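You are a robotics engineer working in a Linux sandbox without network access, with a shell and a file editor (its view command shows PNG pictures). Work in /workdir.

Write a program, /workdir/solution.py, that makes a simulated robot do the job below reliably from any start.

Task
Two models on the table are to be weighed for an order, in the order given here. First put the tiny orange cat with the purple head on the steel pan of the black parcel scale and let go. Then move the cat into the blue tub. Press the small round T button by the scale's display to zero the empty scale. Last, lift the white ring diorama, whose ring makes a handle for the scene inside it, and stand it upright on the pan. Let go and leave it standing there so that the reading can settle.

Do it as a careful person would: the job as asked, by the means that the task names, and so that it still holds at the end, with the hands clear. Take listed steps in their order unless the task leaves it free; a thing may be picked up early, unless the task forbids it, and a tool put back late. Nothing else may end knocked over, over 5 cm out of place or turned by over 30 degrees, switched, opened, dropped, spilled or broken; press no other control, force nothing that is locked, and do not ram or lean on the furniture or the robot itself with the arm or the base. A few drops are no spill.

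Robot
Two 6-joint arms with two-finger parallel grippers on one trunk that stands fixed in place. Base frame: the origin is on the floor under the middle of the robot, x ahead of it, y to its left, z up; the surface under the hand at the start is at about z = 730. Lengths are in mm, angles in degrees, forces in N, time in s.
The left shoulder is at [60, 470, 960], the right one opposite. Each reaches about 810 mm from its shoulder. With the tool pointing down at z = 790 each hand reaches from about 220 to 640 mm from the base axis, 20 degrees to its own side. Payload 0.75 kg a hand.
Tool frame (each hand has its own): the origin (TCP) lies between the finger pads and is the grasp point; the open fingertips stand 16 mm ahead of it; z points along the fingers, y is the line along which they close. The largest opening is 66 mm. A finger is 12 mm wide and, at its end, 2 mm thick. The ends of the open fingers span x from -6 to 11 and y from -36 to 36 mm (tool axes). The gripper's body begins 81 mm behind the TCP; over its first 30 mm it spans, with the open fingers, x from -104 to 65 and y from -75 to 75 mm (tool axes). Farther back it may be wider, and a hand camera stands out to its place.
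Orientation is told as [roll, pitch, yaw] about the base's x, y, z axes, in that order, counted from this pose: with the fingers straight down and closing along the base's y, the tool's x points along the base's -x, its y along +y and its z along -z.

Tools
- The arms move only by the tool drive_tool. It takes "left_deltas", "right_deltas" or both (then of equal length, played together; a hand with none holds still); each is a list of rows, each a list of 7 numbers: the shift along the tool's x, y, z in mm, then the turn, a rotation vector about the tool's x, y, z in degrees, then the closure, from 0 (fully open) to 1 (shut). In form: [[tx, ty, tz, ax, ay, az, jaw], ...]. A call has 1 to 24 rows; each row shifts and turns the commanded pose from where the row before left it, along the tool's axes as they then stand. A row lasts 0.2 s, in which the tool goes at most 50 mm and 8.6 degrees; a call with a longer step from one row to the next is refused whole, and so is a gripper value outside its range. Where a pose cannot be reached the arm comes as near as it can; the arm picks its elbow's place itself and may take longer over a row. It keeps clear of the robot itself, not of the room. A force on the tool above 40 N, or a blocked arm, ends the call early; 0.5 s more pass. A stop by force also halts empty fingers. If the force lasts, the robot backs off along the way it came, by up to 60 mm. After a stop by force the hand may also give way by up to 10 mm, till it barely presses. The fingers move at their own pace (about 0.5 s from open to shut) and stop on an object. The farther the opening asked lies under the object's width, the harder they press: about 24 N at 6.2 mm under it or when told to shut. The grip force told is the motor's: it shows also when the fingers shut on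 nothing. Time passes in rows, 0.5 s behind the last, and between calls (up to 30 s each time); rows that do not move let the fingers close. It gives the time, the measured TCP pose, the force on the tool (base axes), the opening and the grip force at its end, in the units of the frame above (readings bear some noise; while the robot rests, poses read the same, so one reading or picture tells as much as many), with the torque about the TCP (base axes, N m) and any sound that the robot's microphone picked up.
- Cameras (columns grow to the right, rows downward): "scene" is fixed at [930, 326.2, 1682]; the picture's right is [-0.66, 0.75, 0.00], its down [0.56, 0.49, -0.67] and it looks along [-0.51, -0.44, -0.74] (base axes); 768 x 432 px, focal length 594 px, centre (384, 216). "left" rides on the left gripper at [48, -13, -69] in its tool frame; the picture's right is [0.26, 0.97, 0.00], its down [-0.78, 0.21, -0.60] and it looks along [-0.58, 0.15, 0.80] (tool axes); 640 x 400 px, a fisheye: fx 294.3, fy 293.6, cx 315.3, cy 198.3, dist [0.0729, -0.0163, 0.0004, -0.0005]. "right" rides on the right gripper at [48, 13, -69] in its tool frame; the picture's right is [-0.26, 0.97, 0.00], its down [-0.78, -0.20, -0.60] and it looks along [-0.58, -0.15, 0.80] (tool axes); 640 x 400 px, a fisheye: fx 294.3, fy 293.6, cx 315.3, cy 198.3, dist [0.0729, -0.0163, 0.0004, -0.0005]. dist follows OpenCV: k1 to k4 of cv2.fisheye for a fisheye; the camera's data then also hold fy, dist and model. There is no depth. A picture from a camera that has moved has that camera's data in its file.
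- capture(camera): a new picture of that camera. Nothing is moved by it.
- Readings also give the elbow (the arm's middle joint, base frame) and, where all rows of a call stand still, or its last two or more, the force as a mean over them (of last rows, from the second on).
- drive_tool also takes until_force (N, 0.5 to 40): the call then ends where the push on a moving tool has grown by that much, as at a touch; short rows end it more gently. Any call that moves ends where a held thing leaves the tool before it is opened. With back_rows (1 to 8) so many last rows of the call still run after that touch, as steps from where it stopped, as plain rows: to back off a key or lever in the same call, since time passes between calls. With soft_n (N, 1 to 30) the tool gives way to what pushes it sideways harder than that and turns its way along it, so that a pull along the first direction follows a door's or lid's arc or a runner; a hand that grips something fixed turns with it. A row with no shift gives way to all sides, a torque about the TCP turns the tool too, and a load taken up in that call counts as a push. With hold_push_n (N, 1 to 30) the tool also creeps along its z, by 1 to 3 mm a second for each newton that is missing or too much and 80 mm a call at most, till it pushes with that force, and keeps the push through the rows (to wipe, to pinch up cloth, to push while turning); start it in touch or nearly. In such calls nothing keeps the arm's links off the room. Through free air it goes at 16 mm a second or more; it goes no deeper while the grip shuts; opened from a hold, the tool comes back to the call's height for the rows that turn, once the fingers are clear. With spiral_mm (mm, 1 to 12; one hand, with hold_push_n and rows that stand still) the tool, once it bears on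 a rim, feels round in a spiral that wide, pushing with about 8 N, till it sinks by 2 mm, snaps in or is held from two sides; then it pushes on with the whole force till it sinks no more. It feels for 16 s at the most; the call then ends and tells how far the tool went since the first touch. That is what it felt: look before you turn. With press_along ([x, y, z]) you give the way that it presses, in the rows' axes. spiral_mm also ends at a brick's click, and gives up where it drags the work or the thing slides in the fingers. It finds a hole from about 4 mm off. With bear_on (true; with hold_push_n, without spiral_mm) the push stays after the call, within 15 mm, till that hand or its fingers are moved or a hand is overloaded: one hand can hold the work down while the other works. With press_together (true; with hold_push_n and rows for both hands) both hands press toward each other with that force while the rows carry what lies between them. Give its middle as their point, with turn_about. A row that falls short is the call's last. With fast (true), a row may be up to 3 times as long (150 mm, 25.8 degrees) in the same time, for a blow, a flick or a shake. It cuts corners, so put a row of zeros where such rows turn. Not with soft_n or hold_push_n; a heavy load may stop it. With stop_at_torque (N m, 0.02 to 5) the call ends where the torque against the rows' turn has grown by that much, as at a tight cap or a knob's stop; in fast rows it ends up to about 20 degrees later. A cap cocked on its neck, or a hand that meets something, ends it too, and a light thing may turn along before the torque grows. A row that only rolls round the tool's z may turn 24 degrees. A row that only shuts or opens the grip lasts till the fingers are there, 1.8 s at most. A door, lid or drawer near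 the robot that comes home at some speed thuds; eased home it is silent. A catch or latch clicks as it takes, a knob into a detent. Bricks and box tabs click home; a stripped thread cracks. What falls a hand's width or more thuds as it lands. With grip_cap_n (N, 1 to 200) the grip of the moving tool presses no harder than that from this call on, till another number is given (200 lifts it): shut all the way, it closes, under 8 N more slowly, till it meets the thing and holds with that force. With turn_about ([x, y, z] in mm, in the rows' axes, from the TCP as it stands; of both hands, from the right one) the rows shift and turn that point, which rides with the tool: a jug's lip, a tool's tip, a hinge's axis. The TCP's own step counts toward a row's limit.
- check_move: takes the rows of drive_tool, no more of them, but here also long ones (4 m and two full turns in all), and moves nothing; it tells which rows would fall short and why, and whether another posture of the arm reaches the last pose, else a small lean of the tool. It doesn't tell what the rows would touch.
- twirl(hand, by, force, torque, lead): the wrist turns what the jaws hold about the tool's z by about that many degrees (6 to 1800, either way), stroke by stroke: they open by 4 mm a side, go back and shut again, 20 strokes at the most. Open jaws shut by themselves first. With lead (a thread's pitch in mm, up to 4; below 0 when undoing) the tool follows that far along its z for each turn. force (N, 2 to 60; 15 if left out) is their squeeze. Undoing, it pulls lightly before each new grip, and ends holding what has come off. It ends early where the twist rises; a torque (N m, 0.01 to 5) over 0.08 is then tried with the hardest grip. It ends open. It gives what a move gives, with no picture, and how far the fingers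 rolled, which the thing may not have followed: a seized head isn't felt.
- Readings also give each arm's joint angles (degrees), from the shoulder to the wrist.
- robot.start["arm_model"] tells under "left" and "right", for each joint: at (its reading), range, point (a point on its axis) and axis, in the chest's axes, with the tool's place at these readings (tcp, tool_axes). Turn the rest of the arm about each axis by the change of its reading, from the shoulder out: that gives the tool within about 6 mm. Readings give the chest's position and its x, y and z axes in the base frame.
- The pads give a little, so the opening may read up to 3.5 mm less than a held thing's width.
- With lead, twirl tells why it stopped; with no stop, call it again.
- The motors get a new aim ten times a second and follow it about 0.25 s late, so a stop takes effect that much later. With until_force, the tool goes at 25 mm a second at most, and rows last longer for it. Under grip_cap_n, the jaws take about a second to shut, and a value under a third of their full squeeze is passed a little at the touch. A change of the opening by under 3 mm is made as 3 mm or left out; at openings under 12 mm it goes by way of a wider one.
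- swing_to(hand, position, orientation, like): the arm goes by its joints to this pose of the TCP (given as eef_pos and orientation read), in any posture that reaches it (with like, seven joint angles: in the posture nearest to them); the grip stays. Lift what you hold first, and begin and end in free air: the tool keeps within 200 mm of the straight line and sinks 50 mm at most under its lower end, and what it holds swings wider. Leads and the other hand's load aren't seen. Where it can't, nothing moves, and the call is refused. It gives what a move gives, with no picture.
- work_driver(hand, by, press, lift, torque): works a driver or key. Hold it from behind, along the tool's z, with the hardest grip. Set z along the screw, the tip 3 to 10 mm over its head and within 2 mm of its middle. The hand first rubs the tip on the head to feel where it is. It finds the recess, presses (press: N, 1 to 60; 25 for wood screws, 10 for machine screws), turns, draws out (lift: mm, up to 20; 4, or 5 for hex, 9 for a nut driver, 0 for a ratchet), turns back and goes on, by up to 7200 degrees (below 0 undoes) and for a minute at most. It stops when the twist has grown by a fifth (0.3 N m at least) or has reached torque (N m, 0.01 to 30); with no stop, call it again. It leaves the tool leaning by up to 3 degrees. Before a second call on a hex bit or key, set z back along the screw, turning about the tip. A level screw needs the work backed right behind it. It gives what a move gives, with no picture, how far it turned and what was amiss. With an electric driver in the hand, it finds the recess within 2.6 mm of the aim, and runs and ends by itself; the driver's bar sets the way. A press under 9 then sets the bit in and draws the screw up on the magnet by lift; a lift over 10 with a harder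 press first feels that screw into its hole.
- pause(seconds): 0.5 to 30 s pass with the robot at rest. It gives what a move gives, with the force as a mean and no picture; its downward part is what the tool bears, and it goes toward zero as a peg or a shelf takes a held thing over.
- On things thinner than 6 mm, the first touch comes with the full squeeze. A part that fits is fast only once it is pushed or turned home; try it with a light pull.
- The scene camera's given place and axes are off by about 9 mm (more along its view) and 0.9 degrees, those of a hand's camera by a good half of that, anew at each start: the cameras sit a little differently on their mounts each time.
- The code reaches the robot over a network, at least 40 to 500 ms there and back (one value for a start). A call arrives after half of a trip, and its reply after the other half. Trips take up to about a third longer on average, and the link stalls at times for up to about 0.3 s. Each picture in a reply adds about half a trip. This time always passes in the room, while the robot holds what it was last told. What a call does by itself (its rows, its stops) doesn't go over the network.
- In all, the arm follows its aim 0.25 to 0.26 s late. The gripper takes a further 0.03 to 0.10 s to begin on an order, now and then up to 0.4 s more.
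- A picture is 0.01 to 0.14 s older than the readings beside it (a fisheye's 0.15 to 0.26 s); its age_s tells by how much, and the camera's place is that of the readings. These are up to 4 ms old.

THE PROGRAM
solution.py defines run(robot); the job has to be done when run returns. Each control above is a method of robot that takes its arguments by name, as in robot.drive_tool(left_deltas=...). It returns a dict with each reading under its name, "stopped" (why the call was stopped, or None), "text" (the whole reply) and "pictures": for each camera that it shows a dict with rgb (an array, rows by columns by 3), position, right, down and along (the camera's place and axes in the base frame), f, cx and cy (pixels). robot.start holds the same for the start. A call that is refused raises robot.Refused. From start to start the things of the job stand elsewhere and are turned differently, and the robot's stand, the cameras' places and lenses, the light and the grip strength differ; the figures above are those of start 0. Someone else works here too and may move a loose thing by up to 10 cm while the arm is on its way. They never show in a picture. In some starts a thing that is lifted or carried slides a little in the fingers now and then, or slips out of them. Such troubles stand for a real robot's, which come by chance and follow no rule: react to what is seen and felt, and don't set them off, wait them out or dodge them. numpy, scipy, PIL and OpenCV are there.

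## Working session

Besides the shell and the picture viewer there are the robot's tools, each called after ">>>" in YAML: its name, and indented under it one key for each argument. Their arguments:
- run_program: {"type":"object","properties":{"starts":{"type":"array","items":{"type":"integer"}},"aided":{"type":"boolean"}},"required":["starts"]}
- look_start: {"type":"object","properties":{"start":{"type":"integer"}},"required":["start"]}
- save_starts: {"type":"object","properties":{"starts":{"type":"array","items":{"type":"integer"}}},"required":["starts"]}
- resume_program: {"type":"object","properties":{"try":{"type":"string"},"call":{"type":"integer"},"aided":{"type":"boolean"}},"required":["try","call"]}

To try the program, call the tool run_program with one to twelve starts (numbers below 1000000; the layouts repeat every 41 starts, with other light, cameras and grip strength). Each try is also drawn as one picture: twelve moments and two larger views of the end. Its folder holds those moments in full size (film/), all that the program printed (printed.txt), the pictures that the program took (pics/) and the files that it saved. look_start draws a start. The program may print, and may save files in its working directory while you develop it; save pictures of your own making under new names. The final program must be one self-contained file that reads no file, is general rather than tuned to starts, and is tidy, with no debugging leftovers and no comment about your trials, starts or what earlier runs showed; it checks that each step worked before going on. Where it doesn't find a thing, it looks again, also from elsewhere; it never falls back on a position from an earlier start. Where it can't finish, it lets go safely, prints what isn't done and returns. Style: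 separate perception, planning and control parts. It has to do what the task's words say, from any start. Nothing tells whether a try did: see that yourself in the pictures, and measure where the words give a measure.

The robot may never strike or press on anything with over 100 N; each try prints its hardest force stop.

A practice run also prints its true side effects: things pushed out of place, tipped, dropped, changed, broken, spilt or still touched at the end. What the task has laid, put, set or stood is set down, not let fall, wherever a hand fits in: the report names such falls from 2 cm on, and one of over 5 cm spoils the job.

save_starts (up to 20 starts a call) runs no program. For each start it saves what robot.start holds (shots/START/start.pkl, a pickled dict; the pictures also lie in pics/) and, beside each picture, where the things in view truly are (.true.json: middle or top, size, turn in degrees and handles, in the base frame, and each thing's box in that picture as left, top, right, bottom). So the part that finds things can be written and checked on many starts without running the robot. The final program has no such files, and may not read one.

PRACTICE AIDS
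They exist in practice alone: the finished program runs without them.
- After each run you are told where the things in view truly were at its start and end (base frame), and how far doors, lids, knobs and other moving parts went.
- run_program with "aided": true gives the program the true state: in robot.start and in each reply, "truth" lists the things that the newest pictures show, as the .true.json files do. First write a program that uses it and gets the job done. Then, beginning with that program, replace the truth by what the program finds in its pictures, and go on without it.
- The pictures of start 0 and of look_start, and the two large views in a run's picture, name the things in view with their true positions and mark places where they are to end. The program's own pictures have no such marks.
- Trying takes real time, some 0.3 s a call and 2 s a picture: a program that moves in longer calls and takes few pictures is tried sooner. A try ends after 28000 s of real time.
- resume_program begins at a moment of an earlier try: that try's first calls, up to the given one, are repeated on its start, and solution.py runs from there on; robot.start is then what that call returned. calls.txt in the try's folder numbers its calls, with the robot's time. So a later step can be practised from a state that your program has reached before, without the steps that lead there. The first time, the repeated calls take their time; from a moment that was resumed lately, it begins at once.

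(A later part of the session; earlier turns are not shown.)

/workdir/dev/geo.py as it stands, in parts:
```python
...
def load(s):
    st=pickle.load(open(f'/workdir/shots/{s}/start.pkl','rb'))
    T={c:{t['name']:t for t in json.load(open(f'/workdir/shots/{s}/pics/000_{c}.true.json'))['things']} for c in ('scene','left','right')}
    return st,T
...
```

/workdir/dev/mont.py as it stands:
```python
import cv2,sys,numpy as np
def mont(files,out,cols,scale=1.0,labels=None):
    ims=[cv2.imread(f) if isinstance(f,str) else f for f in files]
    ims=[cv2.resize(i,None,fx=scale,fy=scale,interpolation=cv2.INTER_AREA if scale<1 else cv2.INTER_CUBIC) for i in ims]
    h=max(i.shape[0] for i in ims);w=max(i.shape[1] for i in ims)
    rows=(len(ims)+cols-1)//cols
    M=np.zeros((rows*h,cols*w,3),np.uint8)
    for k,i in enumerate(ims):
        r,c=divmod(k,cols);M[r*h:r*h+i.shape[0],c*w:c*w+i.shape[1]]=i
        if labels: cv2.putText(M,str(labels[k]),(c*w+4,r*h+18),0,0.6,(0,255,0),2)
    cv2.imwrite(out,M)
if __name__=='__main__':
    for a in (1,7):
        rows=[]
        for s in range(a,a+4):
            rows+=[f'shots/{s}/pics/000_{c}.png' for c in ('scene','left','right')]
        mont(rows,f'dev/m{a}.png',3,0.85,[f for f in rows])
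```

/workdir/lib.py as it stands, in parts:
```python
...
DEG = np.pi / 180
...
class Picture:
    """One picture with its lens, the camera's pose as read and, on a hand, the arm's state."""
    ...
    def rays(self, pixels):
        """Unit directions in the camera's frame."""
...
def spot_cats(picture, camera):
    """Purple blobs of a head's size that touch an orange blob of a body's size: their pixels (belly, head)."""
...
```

View /workdir/start0/pics/000_scene.png

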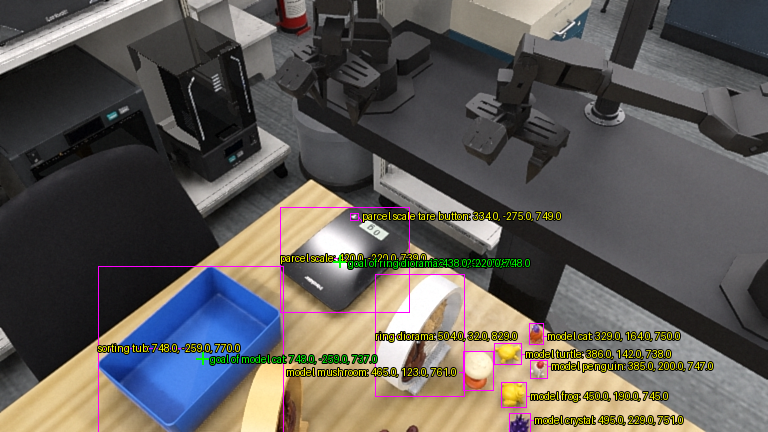

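```bash
cd /workdir && cat dev/collect.py && cat dev/t1.py && cat runs/006_start0/printed.txt | head -50 && cat runs/008_start0/printed.txt | head -40
```

```text
import pickle
class Arm:
    def __init__(s,robot,side):
        s.robot=robot;s.side=side;st=robot.start
        s.chain=Chain(st['arm_model'][side],np.array(st['chest position']))
        s.cmd=tool_reading(st,side);s.qc=s.chain._solve(s.cmd);s.reply=st;s.log=[]
    def goq(s,q,jaw=0,step=30,**kw):
        q0=s.qc;fine=s.chain.tool(q0+np.linspace(0,1,40)[:,None]*(q-q0))
        d=np.linalg.norm(np.diff(fine.pos,axis=0),axis=1).max()*39;a=np.linalg.norm(vector_of_rot(np.swapaxes(fine.rot[:-1],1,2)@fine.rot[1:]),axis=1).max()*39
        n=int(max(1,np.ceil(d/step),np.ceil(a/(7*DEG))));rows=[]
        for u in np.linspace(0,1,n+1)[1:]:
            p=s.chain.tool(q0+u*(q-q0));r=s.cmd.inverse()@p;rows.append([*map(float,r.pos),*map(float,vector_of_rot(r.rot)/DEG),jaw]);s.cmd=p
        rows+=[[0]*6+[jaw]]*3
        for i in range(0,len(rows),24):
            s.reply=s.robot.drive_tool(**{s.side+'_deltas':rows[i:i+24]},**kw)
            if s.reply['stopped']: print('STOP',s.reply['stopped'])
        s.qc=q;qm=s.chain.angles(s.reply[s.side+'_joint angles'])
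        s.log.append((q0,q,qm,s.reply[s.side+'_wrist_force'],s.reply[s.side+'_ft_torque'],s.reply.get(s.side+'_mean force')))
        if abs(qm-q).max()>4*DEG: print('far',np.round((qm-q)/DEG,1),np.round(q/DEG))
    def go(s,pose,jaw=0,**kw):
        q,sl=s.chain.solve(pose)
        if sl<0: print('unreachable',pose.pos);return False
        s.goq(q,jaw,**kw);return True
def tp(p,az,tilt,roll=0): return Pose(rot_z(az*DEG)@rot_y(-tilt*DEG)@TOOL_DOWN@rot_z(roll*DEG),np.array(p,float))
def run(robot):
    T={t['name']:t for t in robot.start['truth']};sc=np.array(T['parcel scale']['centre']);cat=np.array(T['model cat']['centre']);ring=np.array(T['ring diorama']['centre']);tub=np.array(T['sorting tub']['centre'])
    A={h:Arm(robot,h) for h in SIDES};pics=[];rng=np.random.default_rng(int(cat[0]))
    def cap(h,tag):
        r=robot.capture(camera=h);rep=A[h if h!='scene' else 'right'].reply
        pics.append((h,tag,{k:v for k,v in rep.items() if k not in('pictures','truth')},r['pictures'][h],r['truth']))
    def mount(h):
        p=robot.start['pictures'][h];return tool_reading(robot.start,h).inverse()@Pose(nearest_rotation(np.stack([p['right'],p['down'],p['along']],1)),p['position'])
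    def looks(h,target,n,dist,zmin,tag):
        a=A[h];M=mount(h);c=0
        for _ in range(20000):
            R=tp([0,0,0],rng.uniform(-120,120),rng.uniform(-10,55),rng.choice([0,0,0,180])+rng.uniform(-40,40)).rot
            ray=R@unit(np.array([0,0,45])-M.pos+rng.normal(0,8,3));pose=Pose(R,target-ray*rng.uniform(*dist)-R@M.pos)
            q,sl=a.chain.solve(pose)
            if sl<0 or abs(q[3])>80*DEG or abs(q[5])>140*DEG: continue
            ok=True
            for u in np.linspace(0,1,15):
                P=a.chain.tool(a.qc+u*(q-a.qc)).apply(np.vstack([grid_of([-104,0,65],[-75,0,75],[-81,-200]),grid_of([0],[-36,36],[16])]))
                near=(np.linalg.norm(P[:,:2]-ring[:2],axis=1)<170)|(P[:,0]>560)
                if (P[near,2]<965).any() or P[:,2].min()<zmin or P[:,0].min()<190: ok=False
            if not ok: continue
            a.goq(q);cap(h,tag);c+=1
            if c==n: break
        else: print('only',c,tag)
    def up(h):
        p=A[h].cmd;A[h].go(Pose(p.rot,np.array([*p.pos[:2],max(p.pos[2],1000)])))
    A['left'].go(tp([330,420,1030],0,0));A['right'].go(tp([330,-420,1030],0,0));cap('scene','scene')
    for h,p,az in(('left',[450,400,860],0),('right',[sc[0]+130,sc[1]+60,990],50)):
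        a=A[h];a.go(tp([p[0],p[1],1000],az,20));a.go(tp(p,az,20))
        for j in(0,.4,.75,0): a.goq(a.qc,j);cap(h,'finger')
        up(h)
    looks('right',sc,9,(170,340),830,'scale');looks('right',ring+[0,0,80],3,(150,260),830,'ring');looks('right',tub,2,(250,380),880,'tub')
    up('right');A['right'].go(tp([330,-420,1030],0,0))
    looks('left',sc,6,(250,450),850,'scale');looks('left',ring+[0,0,80],3,(150,260),850,'ring');looks('left',cat,5,(130,260),815,'cat')
    cap('scene','scene')
    pickle.dump(({k:v for k,v in robot.start.items()},pics,{h:A[h].log for h in SIDES}),open('log.pkl','wb'))
# perception on the collected runs
import sys,pickle,glob,time;sys.path[:0]=['dev','.']
import lib
from lib import *
from mont import mont
np.set_printoptions(precision=1,suppress=True,linewidth=200)
def mounts(st): return {h:tool_reading(st,h).inverse()@Picture(h,st['pictures'][h]).read_pose for h in SIDES}
def ground_image(G,T=None):
    parts=(G.clutter_gap<=0);H=np.where(parts.any(2),parts.shape[2]-np.argmax(parts[...,::-1],2),0)*G.CELL
    im=cv2.applyColorMap(np.clip(H*2,0,255).astype(np.uint8),cv2.COLORMAP_JET);im[(H==0)]=(200,220,230);im[(H==0)&(G.table_gap>0)]=60
    im=cv2.resize(im,None,fx=4,fy=4,interpolation=cv2.INTER_NEAREST)
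    for t in T or []:
        if 'size' in t and 'centre' in t and t['size'][0]<100:
            c=((np.array(t['centre'])-G.CORNER)/G.CELL+.5)*4;cv2.circle(im,(int(c[1]),int(c[0])),int(max(t['size'][:2])/2/G.CELL*4),(0,0,0),1)
    return im
if __name__=='__main__':
  ims=[]
  for d in sorted(glob.glob('runs/005_*')):
    st,pics,_=pickle.load(open(d+'/log.pkl','rb'));ch={h:Chain(st['arm_model'][h],np.array(st['chest position'])) for h in SIDES}
    S=Sight(ch,mounts(st));t0=time.time();out=''
    P=[Picture('scene',st['pictures']['scene'])]+[Picture(h,st['pictures'][h],ch[h].angles(st[h+'_joint angles']),66) for h in SIDES]
    P+=[Picture(c,p,ch[c].angles(r[c+'_joint angles']),r[c+'_grip_width']) for c,tag,r,p,_ in pics if c!='scene']
    for p in P:
        seen=S.digest(p);out+=' '+p.camera[0]+':'+''.join(n[0].upper() if len(S.sightings[n])==1 else n[0] for n in seen)
    print(d,out,S.finger_fits,'%.1fs'%(time.time()-t0));T={}
    for t in st['truth']: T.setdefault(t['name'],t)
    for k,n in dict(scale='parcel scale',ring='ring diorama',tub='sorting tub',cat='model cat').items():
        if S.knows(k): print('   ',k,S.pose(k).pos[:2]-T[n]['centre'][:2],round(wrap(S.pose(k).yaw/DEG-T[n]['yaw'],90),1) if k!='cat' else S.belief['cat'][[2,5]]-730,end='')
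    t0=time.time();G=S.mapped_ground();print('  map %.1fs'%(time.time()-t0));ims.append(ground_image(G,st['truth']))
  mont(ims,'dev/a.png',3)
go t 4.3 e [ 0.07  1.84 -0.41 -1.06  0.35  0.53] d [ -0.2  -2.7 -11.7] z 938.3 F [17.2, -1.5, -0.2] 
down t 5.9 e [ 0.17 -0.13 -0.4  -1.26  0.31  0.73] d [ 1.5 -2.6  2.7] z 852.7 F [3.1, 1.1, 5.1] 
  wait t 7.2 e [ 0.17 -0.03 -0.3  -1.26  0.11  0.73] d [ 1.5 -2.8  1.9] z 851.9 F [2.19, 0.37, 5.77] 
  wait t 9.0 e [ 0.17 -0.03 -0.3  -1.26  0.11  0.73] d [ 1.5 -2.8  1.8] z 851.8 F [2.33, 0.51, 5.95] 
  wait t 12.7 e [ 0.17 -0.03 -0.3  -1.26  0.11  0.73] d [ 1.5 -2.8  1.8] z 851.8 F [2.37, 0.47, 5.78] 
up t 13.9 e [ 0.17  2.11  0.39 -1.26 -0.53  0.73] d [ -3.5  -2.6 -16.8] z 883.2 F [0.2, -0.2, -8.9] 
  wait t 15.2 e [ 0.17  2.11  0.29 -1.26 -0.33  0.73] d [ -3.6  -2.6 -16.4] z 883.6 F [0.29, 0.1, -9.0] 
  wait t 17.0 e [ 0.17  2.11  0.29 -1.26 -0.33  0.73] d [ -3.6  -2.6 -16.3] z 883.7 F [0.27, 0.28, -9.15] 
  wait t 20.8 e [ 0.17  2.11  0.29 -1.26 -0.33  0.73] d [ -3.6  -2.6 -16.3] z 883.7 F [0.26, 0.52, -8.91] 
small t 21.7 e [ 0.17  1.87  0.03 -1.26  0.17  0.73] d [ -3.5  -2.6 -13.3] z 883.7 F [7.0, -0.3, -4.7] 
small t 22.7 e [ 0.17  1.63 -0.22 -1.26  0.37  0.73] d [ -2.4  -2.7 -10.5] z 883.5 F [8.6, 0.1, -3.2] 
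small t 23.7 e [ 0.17  1.38 -0.47 -1.26  0.27  0.73] d [-0.6 -2.9 -7.7] z 883.3 F [13.2, -1.7, -0.6] 
small t 24.7 e [ 0.17  1.13 -0.31 -1.26  0.26  0.73] d [-0.7 -2.7 -6.3] z 881.7 F [10.8, -1.3, 1.6] 
small t 25.7 e [ 0.17  0.87 -0.45 -1.26  0.35  0.73] d [-0.  -2.6 -3.8] z 881.2 F [8.4, -0.5, 2.2] 
small t 26.7 e [ 0.17  0.43 -0.43 -1.26  0.17  0.73] d [ 0.7 -3.  -0.9] z 879.1 F [5.5, -1.4, 4.4] 
small t 27.7 e [ 0.17 -0.02 -0.2  -1.26  0.19  0.83] d [ 0.3 -2.7  1.6] z 876.6 F [2.5, -0.9, 5.8] 
small t 28.7 e [ 0.17 -0.28 -0.25 -1.26  0.2   0.73] d [ 1.  -2.8  3.2] z 873.2 F [2.4, 0.4, 5.8] 
slow down t 31.3 e [-0.03 -0.25 -0.33 -1.36  0.35  0.83] d [ 1.5 -3.6  3.5] z 803.5 F [2.9, 1.5, 5.8] 
  wait t 32.6 e [-0.03 -0.25 -0.33 -1.36  0.25  0.83] d [ 1.6 -3.6  3.2] z 803.2 F [2.66, 0.58, 5.77] 
  wait t 34.4 e [-0.03 -0.25 -0.33 -1.36  0.25  0.83] d [ 1.6 -3.6  3.2] z 803.2 F [2.8, 0.48, 5.84] 
press780 t 36.7 e [-0.03 -0.26 -0.1  -1.46  0.14  0.93] d [ 0.6 -4.   2.9] z 782.9 F [2.85, 0.22, 5.58] 
press760 t 38.9 e [-0.03 -0.31 -0.22 -1.56  0.21  1.03] d [ 1.  -4.1  2.9] z 762.9 F [2.25, 0.39, 5.5] 
press750 t 40.8 e [-0.03 -0.38 -0.19 -1.56  0.25  1.03] d [ 0.9 -4.4  3.4] z 753.4 F [2.78, 0.06, 5.34] 
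press740 t 42.9 e [-0.03 -0.68 -0.1  -1.56  0.76  1.13] d [ 0.3 -4.2  5.6] z 745.6 F [-7.92, 2.6, 12.79] 
press730 t 44.6 e [-0.03 -2.11  0.06 -1.56  1.83  1.13] d [ 0.7 -4.  15.1] z 745.1 F [-15.98, 4.33, 31.88] 
press720 t 45.8 e [-0.13 -3.56  0.28 -1.56  3.06  1.03] d [ 0.4 -4.9 25.6] z 745.6 F [4.0, -0.4, 5.5] stopped in row 2 (left hand): the force on the tool passed its limit at 50 N (the readings are from after the stop); the commanded pose is now the measured one
press710 t 47.6 e [-0.13 -5.04  0.66 -1.56  4.16  1.03] d [ 0.6 -4.9 35.3] z 745.3 F [-8.74, 0.39, 20.59] 
press700 t 49.1 e [-0.13 -6.64  1.   -1.56  5.31  0.93] d [ 0.4 -4.9 45.6] z 745.6 F [-17.1, 1.15, 35.12] stopped in row 4 (left hand): the force on the tool passed its limit at 42 N (the readings are from after the stop); the commanded pose is now the measured one
press690 t 50.9 e [-0.23 -8.07  1.41 -1.56  6.33  0.93] d [ 0.6 -5.  55.4] z 745.4 F [-8.55, 1.51, 18.97] 
  wait t 53.6 e [-0.23 -8.07  1.41 -1.56  6.33  0.93] d [ 0.6 -5.  55.4] z 745.4 F [-8.48, 1.67, 19.13] 
back t 55.9 e [-0.03 -3.65 -1.33 -1.26  6.15  0.83] d [-3.8 -3.5 33.2] z 833.2 F [-0.92, -0.75, -8.73] 
until t 60.7 e [-0.03 -7.34  0.7  -1.26  5.41  0.83] d [ 5.4 -3.9 52.4] z 752.4 F [3.6, -0.1, 5.6] 
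time_s: 60.7
left_eef_pos: [485.4, 416.1, 752.4]
left_orientation: [-1.0, -1.2, 0.1]
left_wrist_force: [3.6, -0.1, 5.6]
left_ft_torque: [0.12, 0.41, -0.04]
left_grip_width: 0.0
left_grasp_force: 0.0
left_joint angles: [6.8, 34.9, 0.0, 102.3, 1.3, 41.6, 5.9]
left_elbow: [278.9, 443.9, 1172.0]
right_eef_pos: [370.3, -255.7, 1059.5]
right_orientation: [-0.4, 0.5, 0.0]
right_wrist_force: [-2.8, -1.2, -2.8]
right_ft_torque: [0.09, -0.27, 0.01]
right_grip_width: 65.9
right_grasp_force: 0.1
right_joint angles: [34.6, 3.9, 0.0, 85.4, 0.0, 91.5, 34.6]
right_elbow: [125.1, -425.1, 1255.0]
left joints allow a turn about the tool's z of: [180.0, -170.0]
6.1 [ 0. 20. 80.  0. 30.  0.] [-0.1  0.3  0.6 -0.3  0.8  0.1] 
10.9 [  0.  20.  80.   0. -30.   0.] [-0.   0.4  0.4 -0.3  1.1  0.2] 
15.8 [ 0. 20. 80.  0. 30.  0.] [-0.   0.6  0.2 -0.1 -0.1  0. ] 
20.7 [-15.  15.  85.  25. -35.  20.] [ 0.1  2.5 -0.3  0.1  0.7 -0.1] 
25.5 [  5.  25.  70. -30.  25. -40.] [-0.3  0.5  0.5  0.5 -0.1 -0.5] 
32.1 [-20.  10.  90.  40. -20.  40.] [ 0.2  2.3  0.1 -0.5 -0.   0.5] 
39.9 [  0.  20.  80. -60.  15.  30.] [-0.2  0.5  0.6  0.3 -0.2 -0.1] 
48.5 [  0.  20.  80.  30. -15.  30.] [-0.1  0.9  0.1  0.8  0.4 -0.4] 
51.5 [ 0. 20. 80.  0.  2.  0.] [-0.   0.9  0.1  1.1  0.1 -1.4] 
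54.6 [10. 20. 80. 20. -2. 30.] [-0.2  0.9 -0.   3.3  0.4 -3.4] 
57.6 [  0.  20.  80.   0. -25.   0.] [-0.   0.9 -0.  -0.4  0.3  0.7] 
62.6 [ 0. 20. 80.  0. 40.  0.] [-0.1  0.9 -0.  -0.1 -0.  -0.1] 
66.9 [ 0. 50. 30.  0. 70.  0.] [-0.   0.9 -0.   0.1 -0.   0. ] 
24 every row is in reach
20 every row is in reach
16 every row is in reach
12 every row is in reach
8 every row is in reach
4 every row is in reach
70.4 [ 0. 54. 22.  0. 74.  0.] [-0.   1.1 -0.2  0.1  0.1  0. ] 
72.0 [ 0. 56. 18.  0. 76.  0.] [-0.   0.7  0.5  0.1 -0.2  0. ] 
73.7 [ 0. 58. 14.  0. 78.  0.] [-0.   1.1 -0.3  0.1  0.1  0. ] 
75.3 [ 0. 60. 10.  0. 80.  0.] [-0.   1.3 -0.9  0.1  0.5  0. ] 
76.9 [ 0. 62.  6.  0. 82.  0.] [-0.   0.6  0.8  0.1 -0.4  0. ] 
78.7 [ 0. 58. 14.  0. 78.  0.] [-0.   3.9 -1.5  0.1  0.9  0. ] 
80.7 [ 0.  52.5 25.   0.  72.5  0. ] [-0.   3.5 -0.7  0.1  0.5  0. ] 
```

```bash
cd /workdir && cat runs/007_start0/printed.txt | cut -c1-400 | head -80; python3 -c "
import pickle
st=pickle.load(open('shots/0/start.pkl','rb'))
print(st.keys());print(st['arm_model']['left'])
L=pickle.load(open('dev/L.pkl','rb'));print(L[0].keys());print(L[0]['model cat'],L[0]['ring diorama'],L[0]['sorting tub'])"
```

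```text
5.3 [ 0. 20. 80.  0. 30.  0.] [-0.2  0.1  0.9  0.2  0.4 -0.4] 
8.8 [  0.  20.  80.   0. -30.   0.] [-0.1  0.3  0.8  0.1  0.8  0. ] 
12.4 [ 0. 20. 80.  0. 30.  0.] [-0.1  0.3  0.7  0.8 -0.  -0.7] 
16.2 [-15.  15.  85.  25. -35.  20.] [ 0.1  2.1  0.1  0.   0.5 -0.1] 
Traceback (most recent call last):
  File "solution.py", line 204, in run
    go([-15,15,85,25,-35,20]);go([5,25,70,-30,25,-40]);go([-20,10,90,40,-20,40]);go([0,20,80,-60,15,30]);go([0,20,80,30,-15,30],deg=4);go([0,20,80,0,2,0]);go([10,20,80,20,-2,30]);go([0,20,80,0,-25,0]);go([0,20,80,0,40,0])
                              ~~^^^^^^^^^^^^^^^^^^^^^^
  File "solution.py", line 201, in go
    for i in range(0,len(rows),24): r=robot.drive_tool(left_deltas=rows[i:i+24])
                                      ~~~~~~~~~~~~~~~~^^^^^^^^^^^^^^^^^^^^^^^^^^
Refused: row 1 steps farther than a row can; nothing moved
dict_keys(['stopped', 'text', 'time_s', 'left_eef_pos', 'left_orientation', 'left_wrist_force', 'left_ft_torque', 'left_grip_width', 'left_grasp_force', 'left_joint angles', 'left_elbow', 'right_eef_pos', 'right_orientation', 'right_wrist_force', 'right_ft_torque', 'right_grip_width', 'right_grasp_force', 'right_joint angles', 'right_elbow', 'chest position', 'chest axes', 'pictures', 'arm_model'])
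{'at': [62.83, 32.53, 0.0, 45.67, -0.01, 102.65, 62.8], 'range': [[-175.0, 175.0], [-104.0, 70.0], [0.0, 0.0], [2.0, 178.0], [-175.0, 175.0], [-105.0, 126.0], [-175.0, 175.0]], 'point': [[60.0, 470.0, -48.1], [60.0, 470.0, 0.0], [60.0, 470.0, 0.0], [156.6, 281.8, 220.9], [246.0, 107.7, 261.8], [290.7, 20.6, 282.3], [290.0, 22.0, 177.6]], 'axis': [[0.0, 0.0, -1.0], [0.8897, 0.4566, 0.0], [0.0, 0.0, 0.0], [0.8897, 0.4566, 0.0], [-0.447, 0.8708, -0.2046], [0.8896, 0.4567, 0.0002], [0.0066, -0.0132, 0.9999]], 'slides': [False, False, False, False, False, False, False], 'tcp': [289.4, 23.2, 82.6], 'tool_axes': [[-1.0, -0.0004, 0.0058], [-0.0003, 0.9999, 0.0132], [-0.0058, 0.0132, -0.9999]]}
dict_keys(['model cat', 'sorting tub', 'parcel scale tare button', 'ring diorama', 'parcel scale', 'model turtle', 'model mushroom', 'model penguin', 'model frog', 'model crystal', 'first jointed lizard sixth link', 'first jointed lizard fifth link', 'second jointed lizard sixth link', 'first jointed lizard fourth link', 'second jointed lizard fifth link'])
{'name': 'model cat', 'centre': [329.0, 164.0, 750.0], 'size': [24.0, 24.0, 40.0], 'yaw': 49.0, 'tilt': 0, 'foot_top_z': [730.0, 770.0], 'box': [529, 323, 543, 344]} {'name': 'ring diorama', 'centre': [504.0, 32.0, 829.0], 'size': [190.0, 64.0, 198.0], 'yaw': 4.0, 'tilt': 0, 'foot_top_z': [730.0, 928.0], 'box': [375, 274, 464, 396]} {'name': 'sorting tub', 'centre': [748.0, -259.0, 770.0], 'size': [180.0, 250.0, 80.0], 'yaw': -85.0, 'tilt': 0, 'foot_top_z': [730.0, 810.0], 'box': [98, 266, 283, 432]}
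```

```bash
cd /workdir && cat dev/mont.py dev/show.py && cat > dev/v1.py <<'E'
import sys,pickle;sys.path[:0]=['dev','.']
from lib import *
from mont import mont
st,pics,_=pickle.load(open('runs/005_start4/log.pkl','rb'))
ims=[]
for c,tag,r,p,_ in pics:
    if tag in('cat',) : ims.append(p['rgb'][...,::-1].copy());print(r[c+'_eef_pos'],r[c+'_orientation'])
ims=ims[:4]+[pics[1][3]['rgb'][...,::-1],pics[5][3]['rgb'][...,::-1]]
print(pics[1][2]['left_orientation'],pics[5][2]['right_orientation'])
mont(ims,'dev/a.png',2)
E
OMP_NUM_THREADS=1 python3 dev/v1.py
```

```text
import cv2,sys,numpy as np
def mont(files,out,cols,scale=1.0,labels=None):
    ims=[cv2.imread(f) if isinstance(f,str) else f for f in files]
    ims=[cv2.resize(i,None,fx=scale,fy=scale,interpolation=cv2.INTER_AREA if scale<1 else cv2.INTER_CUBIC) for i in ims]
    h=max(i.shape[0] for i in ims);w=max(i.shape[1] for i in ims)
    rows=(len(ims)+cols-1)//cols
    M=np.zeros((rows*h,cols*w,3),np.uint8)
    for k,i in enumerate(ims):
        r,c=divmod(k,cols);M[r*h:r*h+i.shape[0],c*w:c*w+i.shape[1]]=i
        if labels: cv2.putText(M,str(labels[k]),(c*w+4,r*h+18),0,0.6,(0,255,0),2)
    cv2.imwrite(out,M)
if __name__=='__main__':
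    for a in (1,7):
        rows=[]
        for s in range(a,a+4):
            rows+=[f'shots/{s}/pics/000_{c}.png' for c in ('scene','left','right')]
        mont(rows,f'dev/m{a}.png',3,0.85,[f for f in rows])
import cv2,numpy as np
def overlay(p,edges,pose,z=2,crop=True):
    im=cv2.resize(p.rgb[...,::-1].copy(),None,fx=z,fy=z,interpolation=cv2.INTER_CUBIC)
    hm=cv2.resize(p.hidden,None,fx=z,fy=z,interpolation=cv2.INTER_NEAREST)>0;im[hm,1]=np.minimum(im[hm,1].astype(int)+35,255)
    e=edges.pick(edges.on_outline(pose.inverse().pos));u=(p.project(pose.apply(e.point))+.5)*z-.5
    for a in u: cv2.circle(im,(int(a[0]+.5),int(a[1]+.5)),2,(0,0,255),-1)
    if crop:
        c=(u.min(0)+u.max(0))/2;h=int((u.max(0)-u.min(0)).max()*.58)+5;im=cv2.getRectSubPix(im,(2*h,2*h),tuple(map(float,c)));im=cv2.resize(im,(450,450),interpolation=cv2.INTER_AREA)
    return im
[-1.2, -20.4, 0.7] [0.2, -19.8, 49.5]
```

View /workdir/dev/a.png

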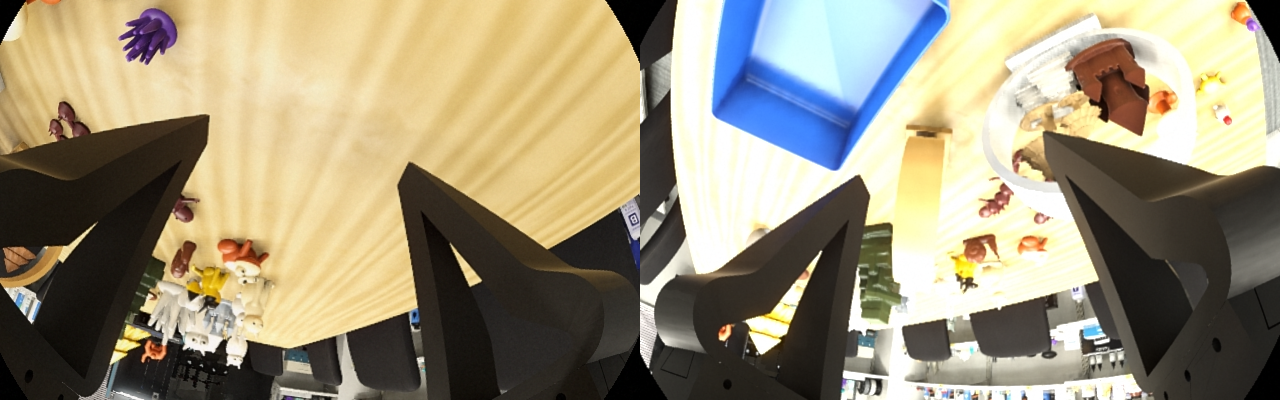

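```bash
cd /workdir && cat > dev/v1.py <<'E'
import sys,pickle,glob;sys.path[:0]=['dev','.']
from lib import *
from mont import mont
ims=[]
for d in sorted(glob.glob('runs/005_*')):
  st,pics,_=pickle.load(open(d+'/log.pkl','rb'))
  for c,tag,r,p,_ in pics:
    if c=='scene': continue
    P=Picture(c,p)
    for s in spot_cats(P,P.read_pose):
        ray=P.read_pose.rot@P.rays(s.pixels[0]);el=np.arcsin(-ray[2])/DEG
        if s.pixels_per_mm>1.0:
            h=int(32*s.pixels_per_mm);im=cv2.resize(cv2.getRectSubPix(p['rgb'][...,::-1].copy(),(2*h,2*h),tuple(map(float,s.pixels.mean(0)))),(256,256),interpolation=cv2.INTER_CUBIC)
            ims.append((el,im[::-1,::-1].copy()))
ims.sort(key=lambda x:x[0]);ims=ims[:15]
mont([i for _,i in ims],'dev/a.png',5,labels=['%.0f'%e for e,_ in ims])
E
OMP_NUM_THREADS=1 python3 dev/v1.py
```

```text
(no output)
```

View /workdir/dev/a.png

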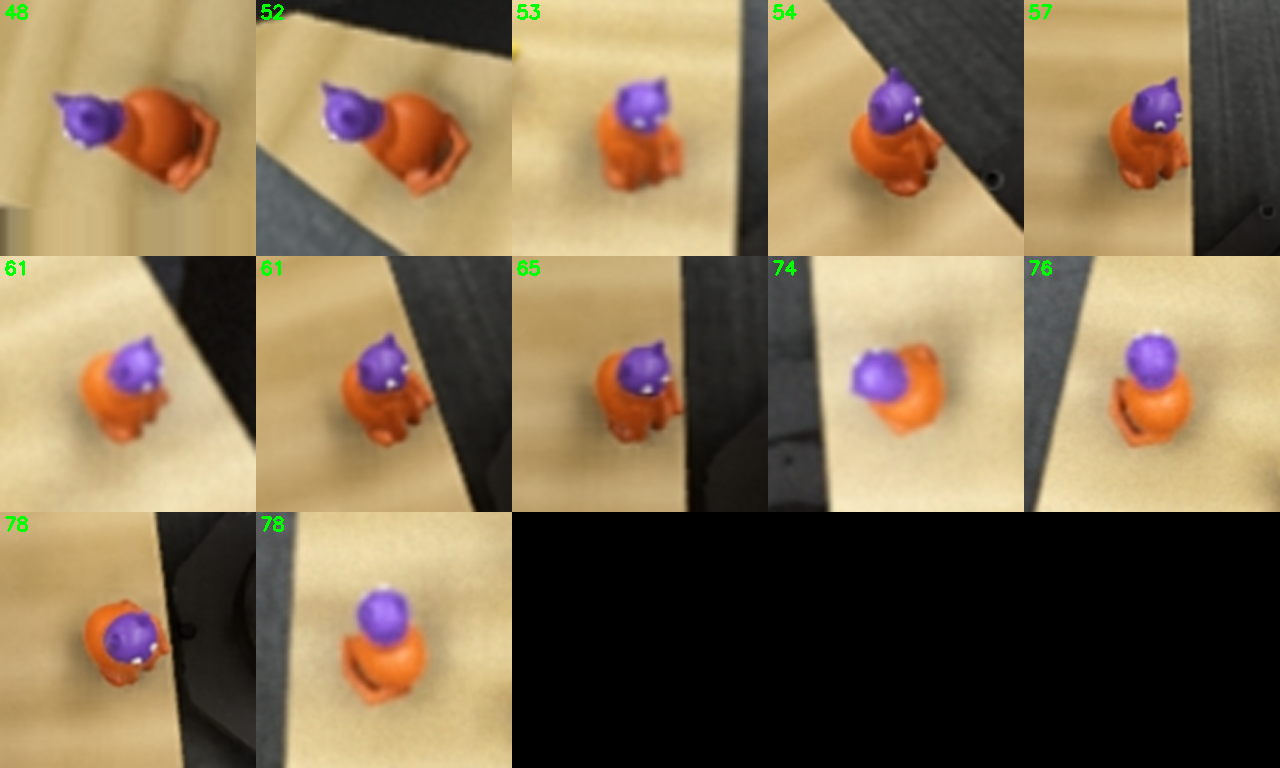

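>>> run_program:
  starts: [4]
  aided: true

```text
start 4: the program ran to its end; ended at 531 s after 234 calls; force stops 9, the hardest at 40 N; side effects: none; picture: runs/009_start4/film.png
truly, at the start (base frame, mm): model cat middle [317.0, 109.0, 750.0], turned 155.0 degrees; parcel scale pan top [438.0, -170.0, 748.0], turned -90.0 degrees; sorting tub middle [691.0, -187.0, 770.0], turned 94.0 degrees; parcel scale tare button middle [334.0, -225.0, 749.0], slid to -0.0 (shut 0.0, open 2.0); ring diorama middle [538.0, 26.0, 829.0], turned 169.0 degrees; model mushroom middle [465.0, 173.0, 761.0], turned -105.0 degrees; model turtle middle [386.0, 192.0, 738.0], turned -121.0 degrees; model penguin middle [385.0, 250.0, 747.0], turned -144.0 degrees; model frog middle [450.0, 240.0, 745.0], turned -142.0 degrees; parcel scale middle [420.0, -170.0, 739.0], turned -90.0 degrees; model crystal middle [495.0, 279.0, 751.0], turned -139.0 degrees; first jointed lizard sixth link middle [610.0, 152.0, 735.0], turned to -14.0 degrees (shut -30.0, open 30.0); second jointed lizard sixth link middle [645.0, 120.0, 735.0], turned to -14.0 degrees (shut -30.0, open 30.0); first jointed lizard fifth link middle [638.0, 164.0, 736.0], turned to -22.0 degrees (shut -30.0, open 30.0); second jointed lizard fifth link middle [672.0, 121.0, 735.0], turned to -22.0 degrees (shut -30.0, open 30.0); first jointed lizard fourth link middle [660.0, 183.0, 736.0], turned to -16.0 degrees (shut -30.0, open 30.0)
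truly, at the end (base frame, mm): model cat middle [689.0, -167.0, 754.0], turned -89.0 degrees; parcel scale pan top [438.0, -170.0, 748.0], turned -90.0 degrees; sorting tub middle [691.0, -186.0, 770.0], turned 94.0 degrees; parcel scale tare button middle [334.0, -225.0, 749.0], slid to -0.0 (shut 0.0, open 2.0); ring diorama middle [442.0, -173.0, 847.0], turned 119.0 degrees; model penguin middle [385.0, 250.0, 747.0], turned -144.0 degrees; model crystal middle [495.0, 279.0, 751.0], turned -139.0 degrees; model frog middle [450.0, 240.0, 745.0], turned -142.0 degrees; model turtle middle [386.0, 192.0, 738.0], turned -121.0 degrees; model mushroom middle [465.0, 173.0, 761.0], turned -105.0 degrees; parcel scale middle [420.0, -170.0, 739.0], turned -90.0 degrees
truly, parts that move: parcel scale tare button slides from 0 (shut) to 2 (open) mm: -0 at the start, -0 to 2 on the way, -0 at the end; first jointed lizard sixth link turns from -30 (shut) to 30 (open) degrees: -14 at the start, -14 to -14 on the way, -14 at the end; second jointed lizard sixth link turns from -30 (shut) to 30 (open) degrees: -14 at the start, -14 to -14 on the way, -14 at the end; first jointed lizard fifth link turns from -30 (shut) to 30 (open) degrees: -22 at the start, -22 to -22 on the way, -22 at the end; second jointed lizard fifth link turns from -30 (shut) to 30 (open) degrees: -22 at the start, -22 to -22 on the way, -22 at the end; first jointed lizard fourth link turns from -30 (shut) to 30 (open) degrees: -16 at the start, -16 to -16 on the way, -16 at the end; first jointed lizard third link turns from -30 (shut) to 30 (open) degrees: 8 at the start, 8 to 8 on the way, 8 at the end; first jointed lizard second link turns from -30 (shut) to 30 (open) degrees: 18 at the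 start, 18 to 18 on the way, 18 at the end
time_s: 380.7
left_eef_pos: [338.6, 452.4, 1029.6]
left_orientation: [0.4, -14.9, 0.2]
left_wrist_force: [9.5, -1.1, 4.2]
left_mean force: [9.86, -1.92, 4.21]
left_ft_torque: [-0.02, 0.39, 0.05]
left_grip_width: 65.9
left_grasp_force: 0.0
left_joint angles: [4.9, -24.4, 0.0, 121.1, -1.8, 68.5, 5.6]
left_elbow: [-8.9, 476.0, 1257.9]
right_eef_pos: [338.2, -226.5, 765.2]
right_orientation: [2.5, -0.2, 38.5]
right_wrist_force: [-7.8, -5.9, 25.5]
right_mean force: [-8.42, -6.36, 25.22]
right_ft_torque: [-0.28, 0.16, 0.01]
right_grip_width: 0.0
right_grasp_force: 17.0
right_joint angles: [39.8, 26.2, 0.0, 116.3, 4.2, 37.4, -2.0]
right_elbow: [202.9, -350.8, 1203.0]
right joints allow a turn about the tool's z of: [170.0, -170.0]
chest position: [-0.4, -0.2, 960.1]
chest axes: [[1.0, 0.0, 0.0005], [0.0, 1.0, -0.0001], [-0.0005, 0.0001, 1.0]]
Trying again: stopped in row 7 (left hand): the force on the tool passed its limit at 40 N (the readings are from after the stop); the commanded pose is now the measured one
Trying again: stopped in row 3 (left hand): the force on the tool passed its limit at 40 N (the readings are from after the stop); the commanded pose is now the measured one
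Trying again: stopped in row 4 (left hand): the force on the tool passed its limit at 40 N (the readings are from after the stop); the commanded pose is now the measured one
Trying again: stopped in row 4 (left hand): the force on the tool passed its limit at 40 N (the readings are from after the stop); the commanded pose is now the measured one
Trying again: stopped in row 7 (left hand): the force on the tool passed its limit at 40 N (the readings are from after the stop); the commanded pose is now the measured one
Trying again: stopped in row 4 (left hand): the force on the tool passed its limit at 40 N (the readings are from after the stop); the commanded pose is now the measured one
Trying again: stopped in row 4 (left hand): the force on the tool passed its limit at 40 N (the readings are from after the stop); the commanded pose is now the measured one
Trying again: stopped in row 7 (left hand): the force on the tool passed its limit at 40 N (the readings are from after the stop); the commanded pose is now the measured one
Trying again: stopped in row 3 (left hand): the force on the tool passed its limit at 40 N (the readings are from after the stop); the commanded pose is now the measured one
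calls 234, pictures 70, t 531, real 646
```

```bash
cd /workdir && ls runs/009_start4 && cut -c1-190 runs/009_start4/notes.txt | sed -n 1,150p
```

```text
calls.txt
film
film.png
log.pkl
notes.txt
pics
printed.txt
solution.py
[0 t0] digest scene ff0 ring*[538.   1.] tub*[ 694. -214.] cat*[323.  79.] 
[0 t0] digest left ff1 ring[537.  11.] cat[320.  90.] 
[0 t0] digest right ff0 scale*[ 412. -185.] tub[ 694. -202.] 
[0 t0] path left 2 (0.1s)
[4 t18] follow left pace 36 err [-0.5  1.1 -2. ] Fz 5.7 w 65.9 
[4 t18] grip right 66 -> 65.9 
[4 t18] view right [ 412.1 -185.1  748.3] -> [ 31.8  48.9  40.3  -7.4  94.9 -62.9] (0.2s)
[4 t18] path right 2 (0.0s)
[7 t29] follow right pace 36 err [ 1.8 -0.5 -1.3] Fz -6.7 w 65.9 
[8 t29] digest right ff0 ring[ 5.1 -9.9] tub[ 3.3 -9.5] 
[8 t29] grip right 66 -> 65.9 
[8 t29] view right [543.1  16.1 833.2] -> [  4.6  51.1  37.8  44.3  85.8 -78.3] (0.1s)
[8 t29] path right 3 (0.0s)
[9 t35] follow right pace 36 err [-0.4  0.7  1.7] Fz 1.0 w 65.9 
[10 t35] digest right ff1 ring[  5.8 -11.5] tub[  5.3 -10. ] cat[  9.7 -13.4] 
[10 t35] grip right 66 -> 65.9 
[10 t35] view right [ 696.3 -197.   769.4] -> [-17.4  53.7  33.7  38.9 102.9 -98.3] (0.1s)
[10 t35] path right 2 (0.0s)
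[11 t40] follow right pace 36 err [-1.4  0.3 -1.7] Fz -6.1 w 65.9 
[12 t40] digest right ff1 scale[-0.3 -9.3] ring[  4.3 -13.9] tub*[-0.4 -2.4] 
[12 t40] grip right 66 -> 65.9 
[12 t40] view right [325.6  92.8 750. ] -> [75.  42.9 45.6  6.3 91.4 86.5] (0.1s)
[12 t40] path right 3 (0.1s)
[15 t57] follow right pace 36 err [-1.2 -1.7 -5.9] Fz -3.1 w 65.9 
[16 t57] digest right ff1 scale[-1.6 -7.6] ring[  2.1 -10.1] tub*[ 13.  -16.6] 
[16 t57] grip right 66 -> 65.9 
[16 t57] view right [ 418.4 -177.6  748.1] -> [ 36.4  50.4  34.6  16.5  92.3 108.7] (0.2s)
[16 t57] path right 2 (0.0s)
[17 t63] follow right pace 36 err [-1.6 -0.6  0.3] Fz 0.0 w 65.9 
[18 t63] digest right ff1 ring[ 3.1 -8.7] tub[  7.2 -14.1] 
[18 t63] path right 2 (0.1s)
[21 t77] follow right pace 36 err [ 1.9 -0.3  8.2] Fz 5.7 w 65.9 
[21 t77] grip left 66 -> 65.9 
[21 t77] view left [323.7 100.3 750. ] -> [-14.5  -4.7 112.  -19.   60.8  60.2] (0.2s)
[21 t77] path left 2 (0.1s)
[22 t82] follow left pace 36 err [-0.9 -0.6 -1. ] Fz 4.2 w 65.9 
[23 t82] digest left ff1 ring[-1.7 -5.9] cat[ 0.3 -5.4] 
[23 t82] grip left 66 -> 65.9 
[23 t82] view left [536.3  20.1 834.1] -> [-21.7  45.4  48.9 -25.3  70.6  64.7] (0.1s)
[23 t82] path left 2 (0.1s)
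[25 t92] follow left pace 36 err [-2.3  1.2 -3.4] Fz -1.1 w 65.9 
[26 t92] digest left ff1 ring[-2.7 -5.8] scale[ 414. -174.] 
[26 t92] grip left 66 -> 65.9 
[26 t92] view left [316.1 103.4 750. ] -> [-81.1  36.1  59.7   5.4  82.  -57.9] (0.2s)
[26 t92] path left 3 (0.1s)
[28 t104] follow left pace 36 err [0.2 1.1 6. ] Fz -3.7 w 65.9 
[29 t104] digest left ff2 scale[-4.3 -5.8] ring[-1.4 -7.1] tub[  7.3 -12.5] 
[29 t104] grip left 66 -> 65.9 
[29 t104] view left [ 415.7 -175.8  748.1] -> [-97.6  48.3  45.1  37.3  87.8 -90.8] (0.0s)
[29 t104] path left 2 (0.0s)
[30 t109] follow left pace 36 err [-0.9 -1.9 -0.4] Fz -5.2 w 65.9 
[31 t109] digest left ff3 scale[-3.7 -5.9] ring[-1.4 -6.8] tub[  9.2 -12.3] cat[-0. -6.] 
[31 t109] grip left 66 -> 65.9 
[31 t109] view left [317. 103. 750.] -> [ -47.6   57.5   23.    -8.1   95.8 -109.4] (0.2s)
[31 t109] path left 3 (0.0s)
[33 t118] follow left pace 36 err [-0.2 -0.3 -2.3] Fz -3.8 w 65.9 
[34 t118] digest left ff3 ring[-1.1 -7. ] cat[ 0.6 -6.2] 
[34 t118] path right 3 (0.0s)
[34 t118] pick_up right pos [317.7 102.9 752.2] az/tilt [60. 20.] q [64.8 70.8 42.8  2.6 46.8 14. ] (1.6s)
[34 t118] path left 2 (0.0s)
[37 t134] follow left pace 36 err [-1.1  1.4 -0.3] Fz 5.4 w 65.9 
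[38 t136] grip right 48 -> 48.0 
[38 t136] path right 2 (0.1s)
[39 t139] follow right pace 36 err [-2.8 -0.5 -4.1] Fz -3.4 w 48.0 
[40 t139] digest right ff1 scale[-3.2 -6.4] 
[41 t139] digest scene ff0 ring[-0.9 -6.7] tub*[-1.8 -9.4] cat[ 1.1 -6.4] 
[42 t144] follow right pace 36 err [-0.  -0.4 -0.4] Fz -2.4 w 48.0 
[43 t144] digest right ff1 scale[-2.4 -6.8] ring[-0.8 -6.9] tub[ 0.9 -7.4] 
[44 t144] digest scene ff0 ring[-0.6 -6.7] tub[ 0.6 -7.9] cat[ 1.9 -6.5] 
[45 t148] follow right pace 36 err [-0.2  1.9 -1.4] Fz -2.8 w 48.0 
[46 t148] digest right ff2 scale[-2.2 -6.8] tub[ 0.3 -7.3] 
[47 t148] digest scene ff0 ring[-0.6 -6.1] tub[ 0.2 -7.5] cat[ 2.2 -6. ] 
[48 t152] follow right pace 36 err [ 1.1 -0.5 -0.2] Fz -0.5 w 48.0 
[49 t152] digest right ff2 ring[-0.5 -6.3] tub[ 1.7 -7.1] cat[ 2.1 -6.2] 
[50 t156] follow right pace 36 err [-1.  -0.6 -1.4] Fz 1.7 w 48.0 
[51 t156] digest right ff3 cat[ 1.8 -6.2] 
[52 t160] follow right pace 36 err [ 0.6 -0.7 -0.3] Fz 4.1 w 48.0 
[53 t160] digest right ff3 cat[ 1.8 -6.2] 
[54 t164] follow right pace 7 err [-1.   0.3 -1.1] Fz 5.3 w 48.0 
[55 t164] digest right ff3 cat[ 1.7 -6.1] 
[56 t168] follow right pace 7 err [-2.1  1.1  1.3] Fz 5.3 w 48.0 
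[57 t170] follow right pace 7 err [ 1.2 -0.1 -0.9] Fz 4.7 w 48.0 
[58 t171] follow right pace 7 err [-0.3 -1.  -1.2] Fz -5.8 w 48.0 
[59 t173] follow right pace 7 err [ 0.2 -0.4 -0.8] Fz -5.7 w 48.0 
[60 t175] follow right pace 7 err [ 0.  -1.2 -0.1] Fz 5.7 w 48.0 
[61 t179] grip right 0 -> 21.1 
[62 t183] follow right pace 7 err [ 1.7  1.8 -0.9] Fz -8.1 w 19.8 
[62 t183] path right 3 (0.1s)
[62 t183] set_down right pos [ 436.6 -176.5  770. ] az/tilt [-50.  20.] q [ 44.6  53.2  75.  -18.9  56.5 115.7] height -0 nodes 3 (0.3s)
[63 t188] follow right pace 22 err [0.1 3.2 3.4] Fz -3.9 w 19.8 
[64 t188] digest right ff3 tub[ 2.  -7.3] 
[65 t188] digest scene ff0 ring[-0.4 -5.7] tub[ 1.9 -7. ] 
[66 t194] follow right pace 22 err [-0.6 -0.3 -0.1] Fz -5.9 w 19.8 
[67 t194] digest right ff3 scale[-1.3 -5.9] 
[68 t201] follow right pace 22 err [0.8 0.3 0.4] Fz -6.3 w 19.8 
[69 t201] digest right ff3 scale[-1.  -6.3] tub[ 2.2 -6.3] 
[70 t205] follow right pace 7 err [ 0.1 -3.4 -0.2] Fz 5.1 w 19.8 
[71 t207] follow right pace 7 err [0.5 0.5 0.5] Fz 4.9 w 19.8 
[72 t208] follow right pace 7 err [0.2 0.2 0.8] Fz 5.3 w 19.8 
[73 t210] follow right pace 7 err [0.6 1.5 1.2] Fz 5.5 w 19.8 
[74 t212] follow right pace 7 err [0.5 1.4 1.7] Fz 5.5 w 19.8 
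[75 t214] follow right pace 7 err [1.1 1.8 4.6] Fz 10.6 w 19.8 
[76 t215] follow right pace 7 err [0.  0.1 0.1] Fz 5.2 w 19.8 
[76 t215] lower True at -10.2 of first 
[77 t218] grip right 48 -> 47.7 
[78 t223] follow right pace 7 err [-2.9 -0.7 -5.4] Fz -9.2 w 47.7 
[79 t223] digest right ff3 scale[-0.5 -6. ] cat*[-2.2 -5.7] 
[80 t226] path right 4 (0.1s)
[80 t226] pick_up right pos [ 439.9 -174.5  770.1] az/tilt [150.  40.] q [  23.9   68.3   51.7   37.1   85.9 -128.4] (1.6s)
[80 t226] grip right 48 -> 47.7 
[80 t226] path right 3 (0.1s)
[81 t232] follow right pace 36 err [-1.7  1.4  0.1] Fz -0.7 w 47.7 
[82 t232] digest right ff3 tub[ 2.3 -5.7] 
[83 t232] digest scene ff0 ring[ 0.2 -5.1] tub[ 2.2 -5.9] cat[-1.8 -5.8] 
[84 t239] follow right pace 36 err [ 0.9 -0.9 -0.3] Fz 0.1 w 47.7 
[85 t239] digest right ff3 scale[-0.6 -5.8] cat[-1.8 -6.4] 
[86 t245] follow right pace 36 err [ 1.1 -0.7 -0.1] Fz 1.2 w 47.7 
[87 t245] digest right ff3 scale[-0.2 -5.5] cat[-1.4 -7.2] 
[88 t251] follow right pace 36 err [-0.8 -0.3 -0.3] Fz 3.4 w 47.7 
[89 t251] digest right ff3 scale[-0.4 -5.5] cat[-1.5 -7.2] 
[90 t255] follow right pace 7 err [ 3.9 -1.1  3.4] Fz 4.0 w 47.7 
[91 t257] follow right pace 7 err [2.  0.6 1.4] Fz -8.3 w 47.7 
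[92 t258] follow right pace 7 err [-0.3  0.5  0.1] Fz -2.0 w 47.7 
[93 t258] digest right ff3 scale[-0.6 -5.6] 
[94 t258] digest scene ff0 ring[ 0.3 -4.7] tub[ 2.1 -5.7] cat[-1.8 -7.3] 
[95 t263] follow right pace 7 err [-0.6 -0.5  0.4] Fz 1.4 w 47.7 
[96 t265] follow right pace 7 err [-0.4 -0.3 -1.2] Fz 3.5 w 47.7 
[97 t266] follow right pace 7 err [-0.9 -0.3 -2.1] Fz 5.1 w 48.0 
[98 t268] follow right pace 7 err [-1.1 -0.5 -0.2] Fz -0.2 w 47.7 
[99 t270] follow right pace 7 err [0.3 0.8 0.9] Fz -7.8 w 47.7 
[100 t272] grip right 0 -> 22.1 
[101 t277] follow right pace 7 err [1.  1.9 2.4] Fz -8.1 w 22.1 
[101 t277] path right 3 (0.1s)
[101 t277] set_down right pos [ 688.6 -175.9  755.5] az/tilt [20. 40.] q [24.9 75.5 39.8 -5.  25.1 19.5] height 0 nodes 3 (0.3s)
[103 t285] follow right pace 22 err [-1.7 -3.2 -0.7] Fz -4.0 w 22.1 
[104 t285] digest right ff3 tub[ 1.9 -5.8] 
[106 t293] follow right pace 22 err [-0.4  4.1  5.5] Fz 5.6 w 22.1 
[107 t293] digest right ff3 tub[ 1.9 -5.7] 
[108 t299] follow right pace 22 err [-1.7 -0.2 -4.3] Fz 5.0 w 22.1 
[109 t299] digest right ff3 
[110 t299] digest scene ff0 ring[ 0.3 -4.6] 
[111 t303] follow right pace 7 err [ 1.9 -1.5 -2.6] Fz -8.3 w 22.1 
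[112 t305] follow right pace 7 err [ 0.3 -1.   0.3] Fz -7.6 w 22.1 
[113 t308] follow right pace 7 err [-1.9 -0.6 -1.6] Fz 5.1 w 22.1 
[114 t311] follow right pace 7 err [-2.3  1.4 -3.1] Fz 5.6 w 22.1 
[115 t312] follow right pace 7 err [-2.   1.7 -2.7] Fz 6.1 w 22.1 
[116 t314] follow right pace 7 err [-3.   1.4 -3.6] Fz 7.2 w 22.1 
[117 t316] follow right pace 7 err [-0.9  1.9 -0.5] Fz 6.7 w 22.1 
[118 t318] follow right pace 7 err [-0.6  2.1  2.4] Fz 10.1 w 22.1 
[119 t319] follow right pace 7 err [0.2 0.3 0.1] Fz 7.2 w 22.1 
```

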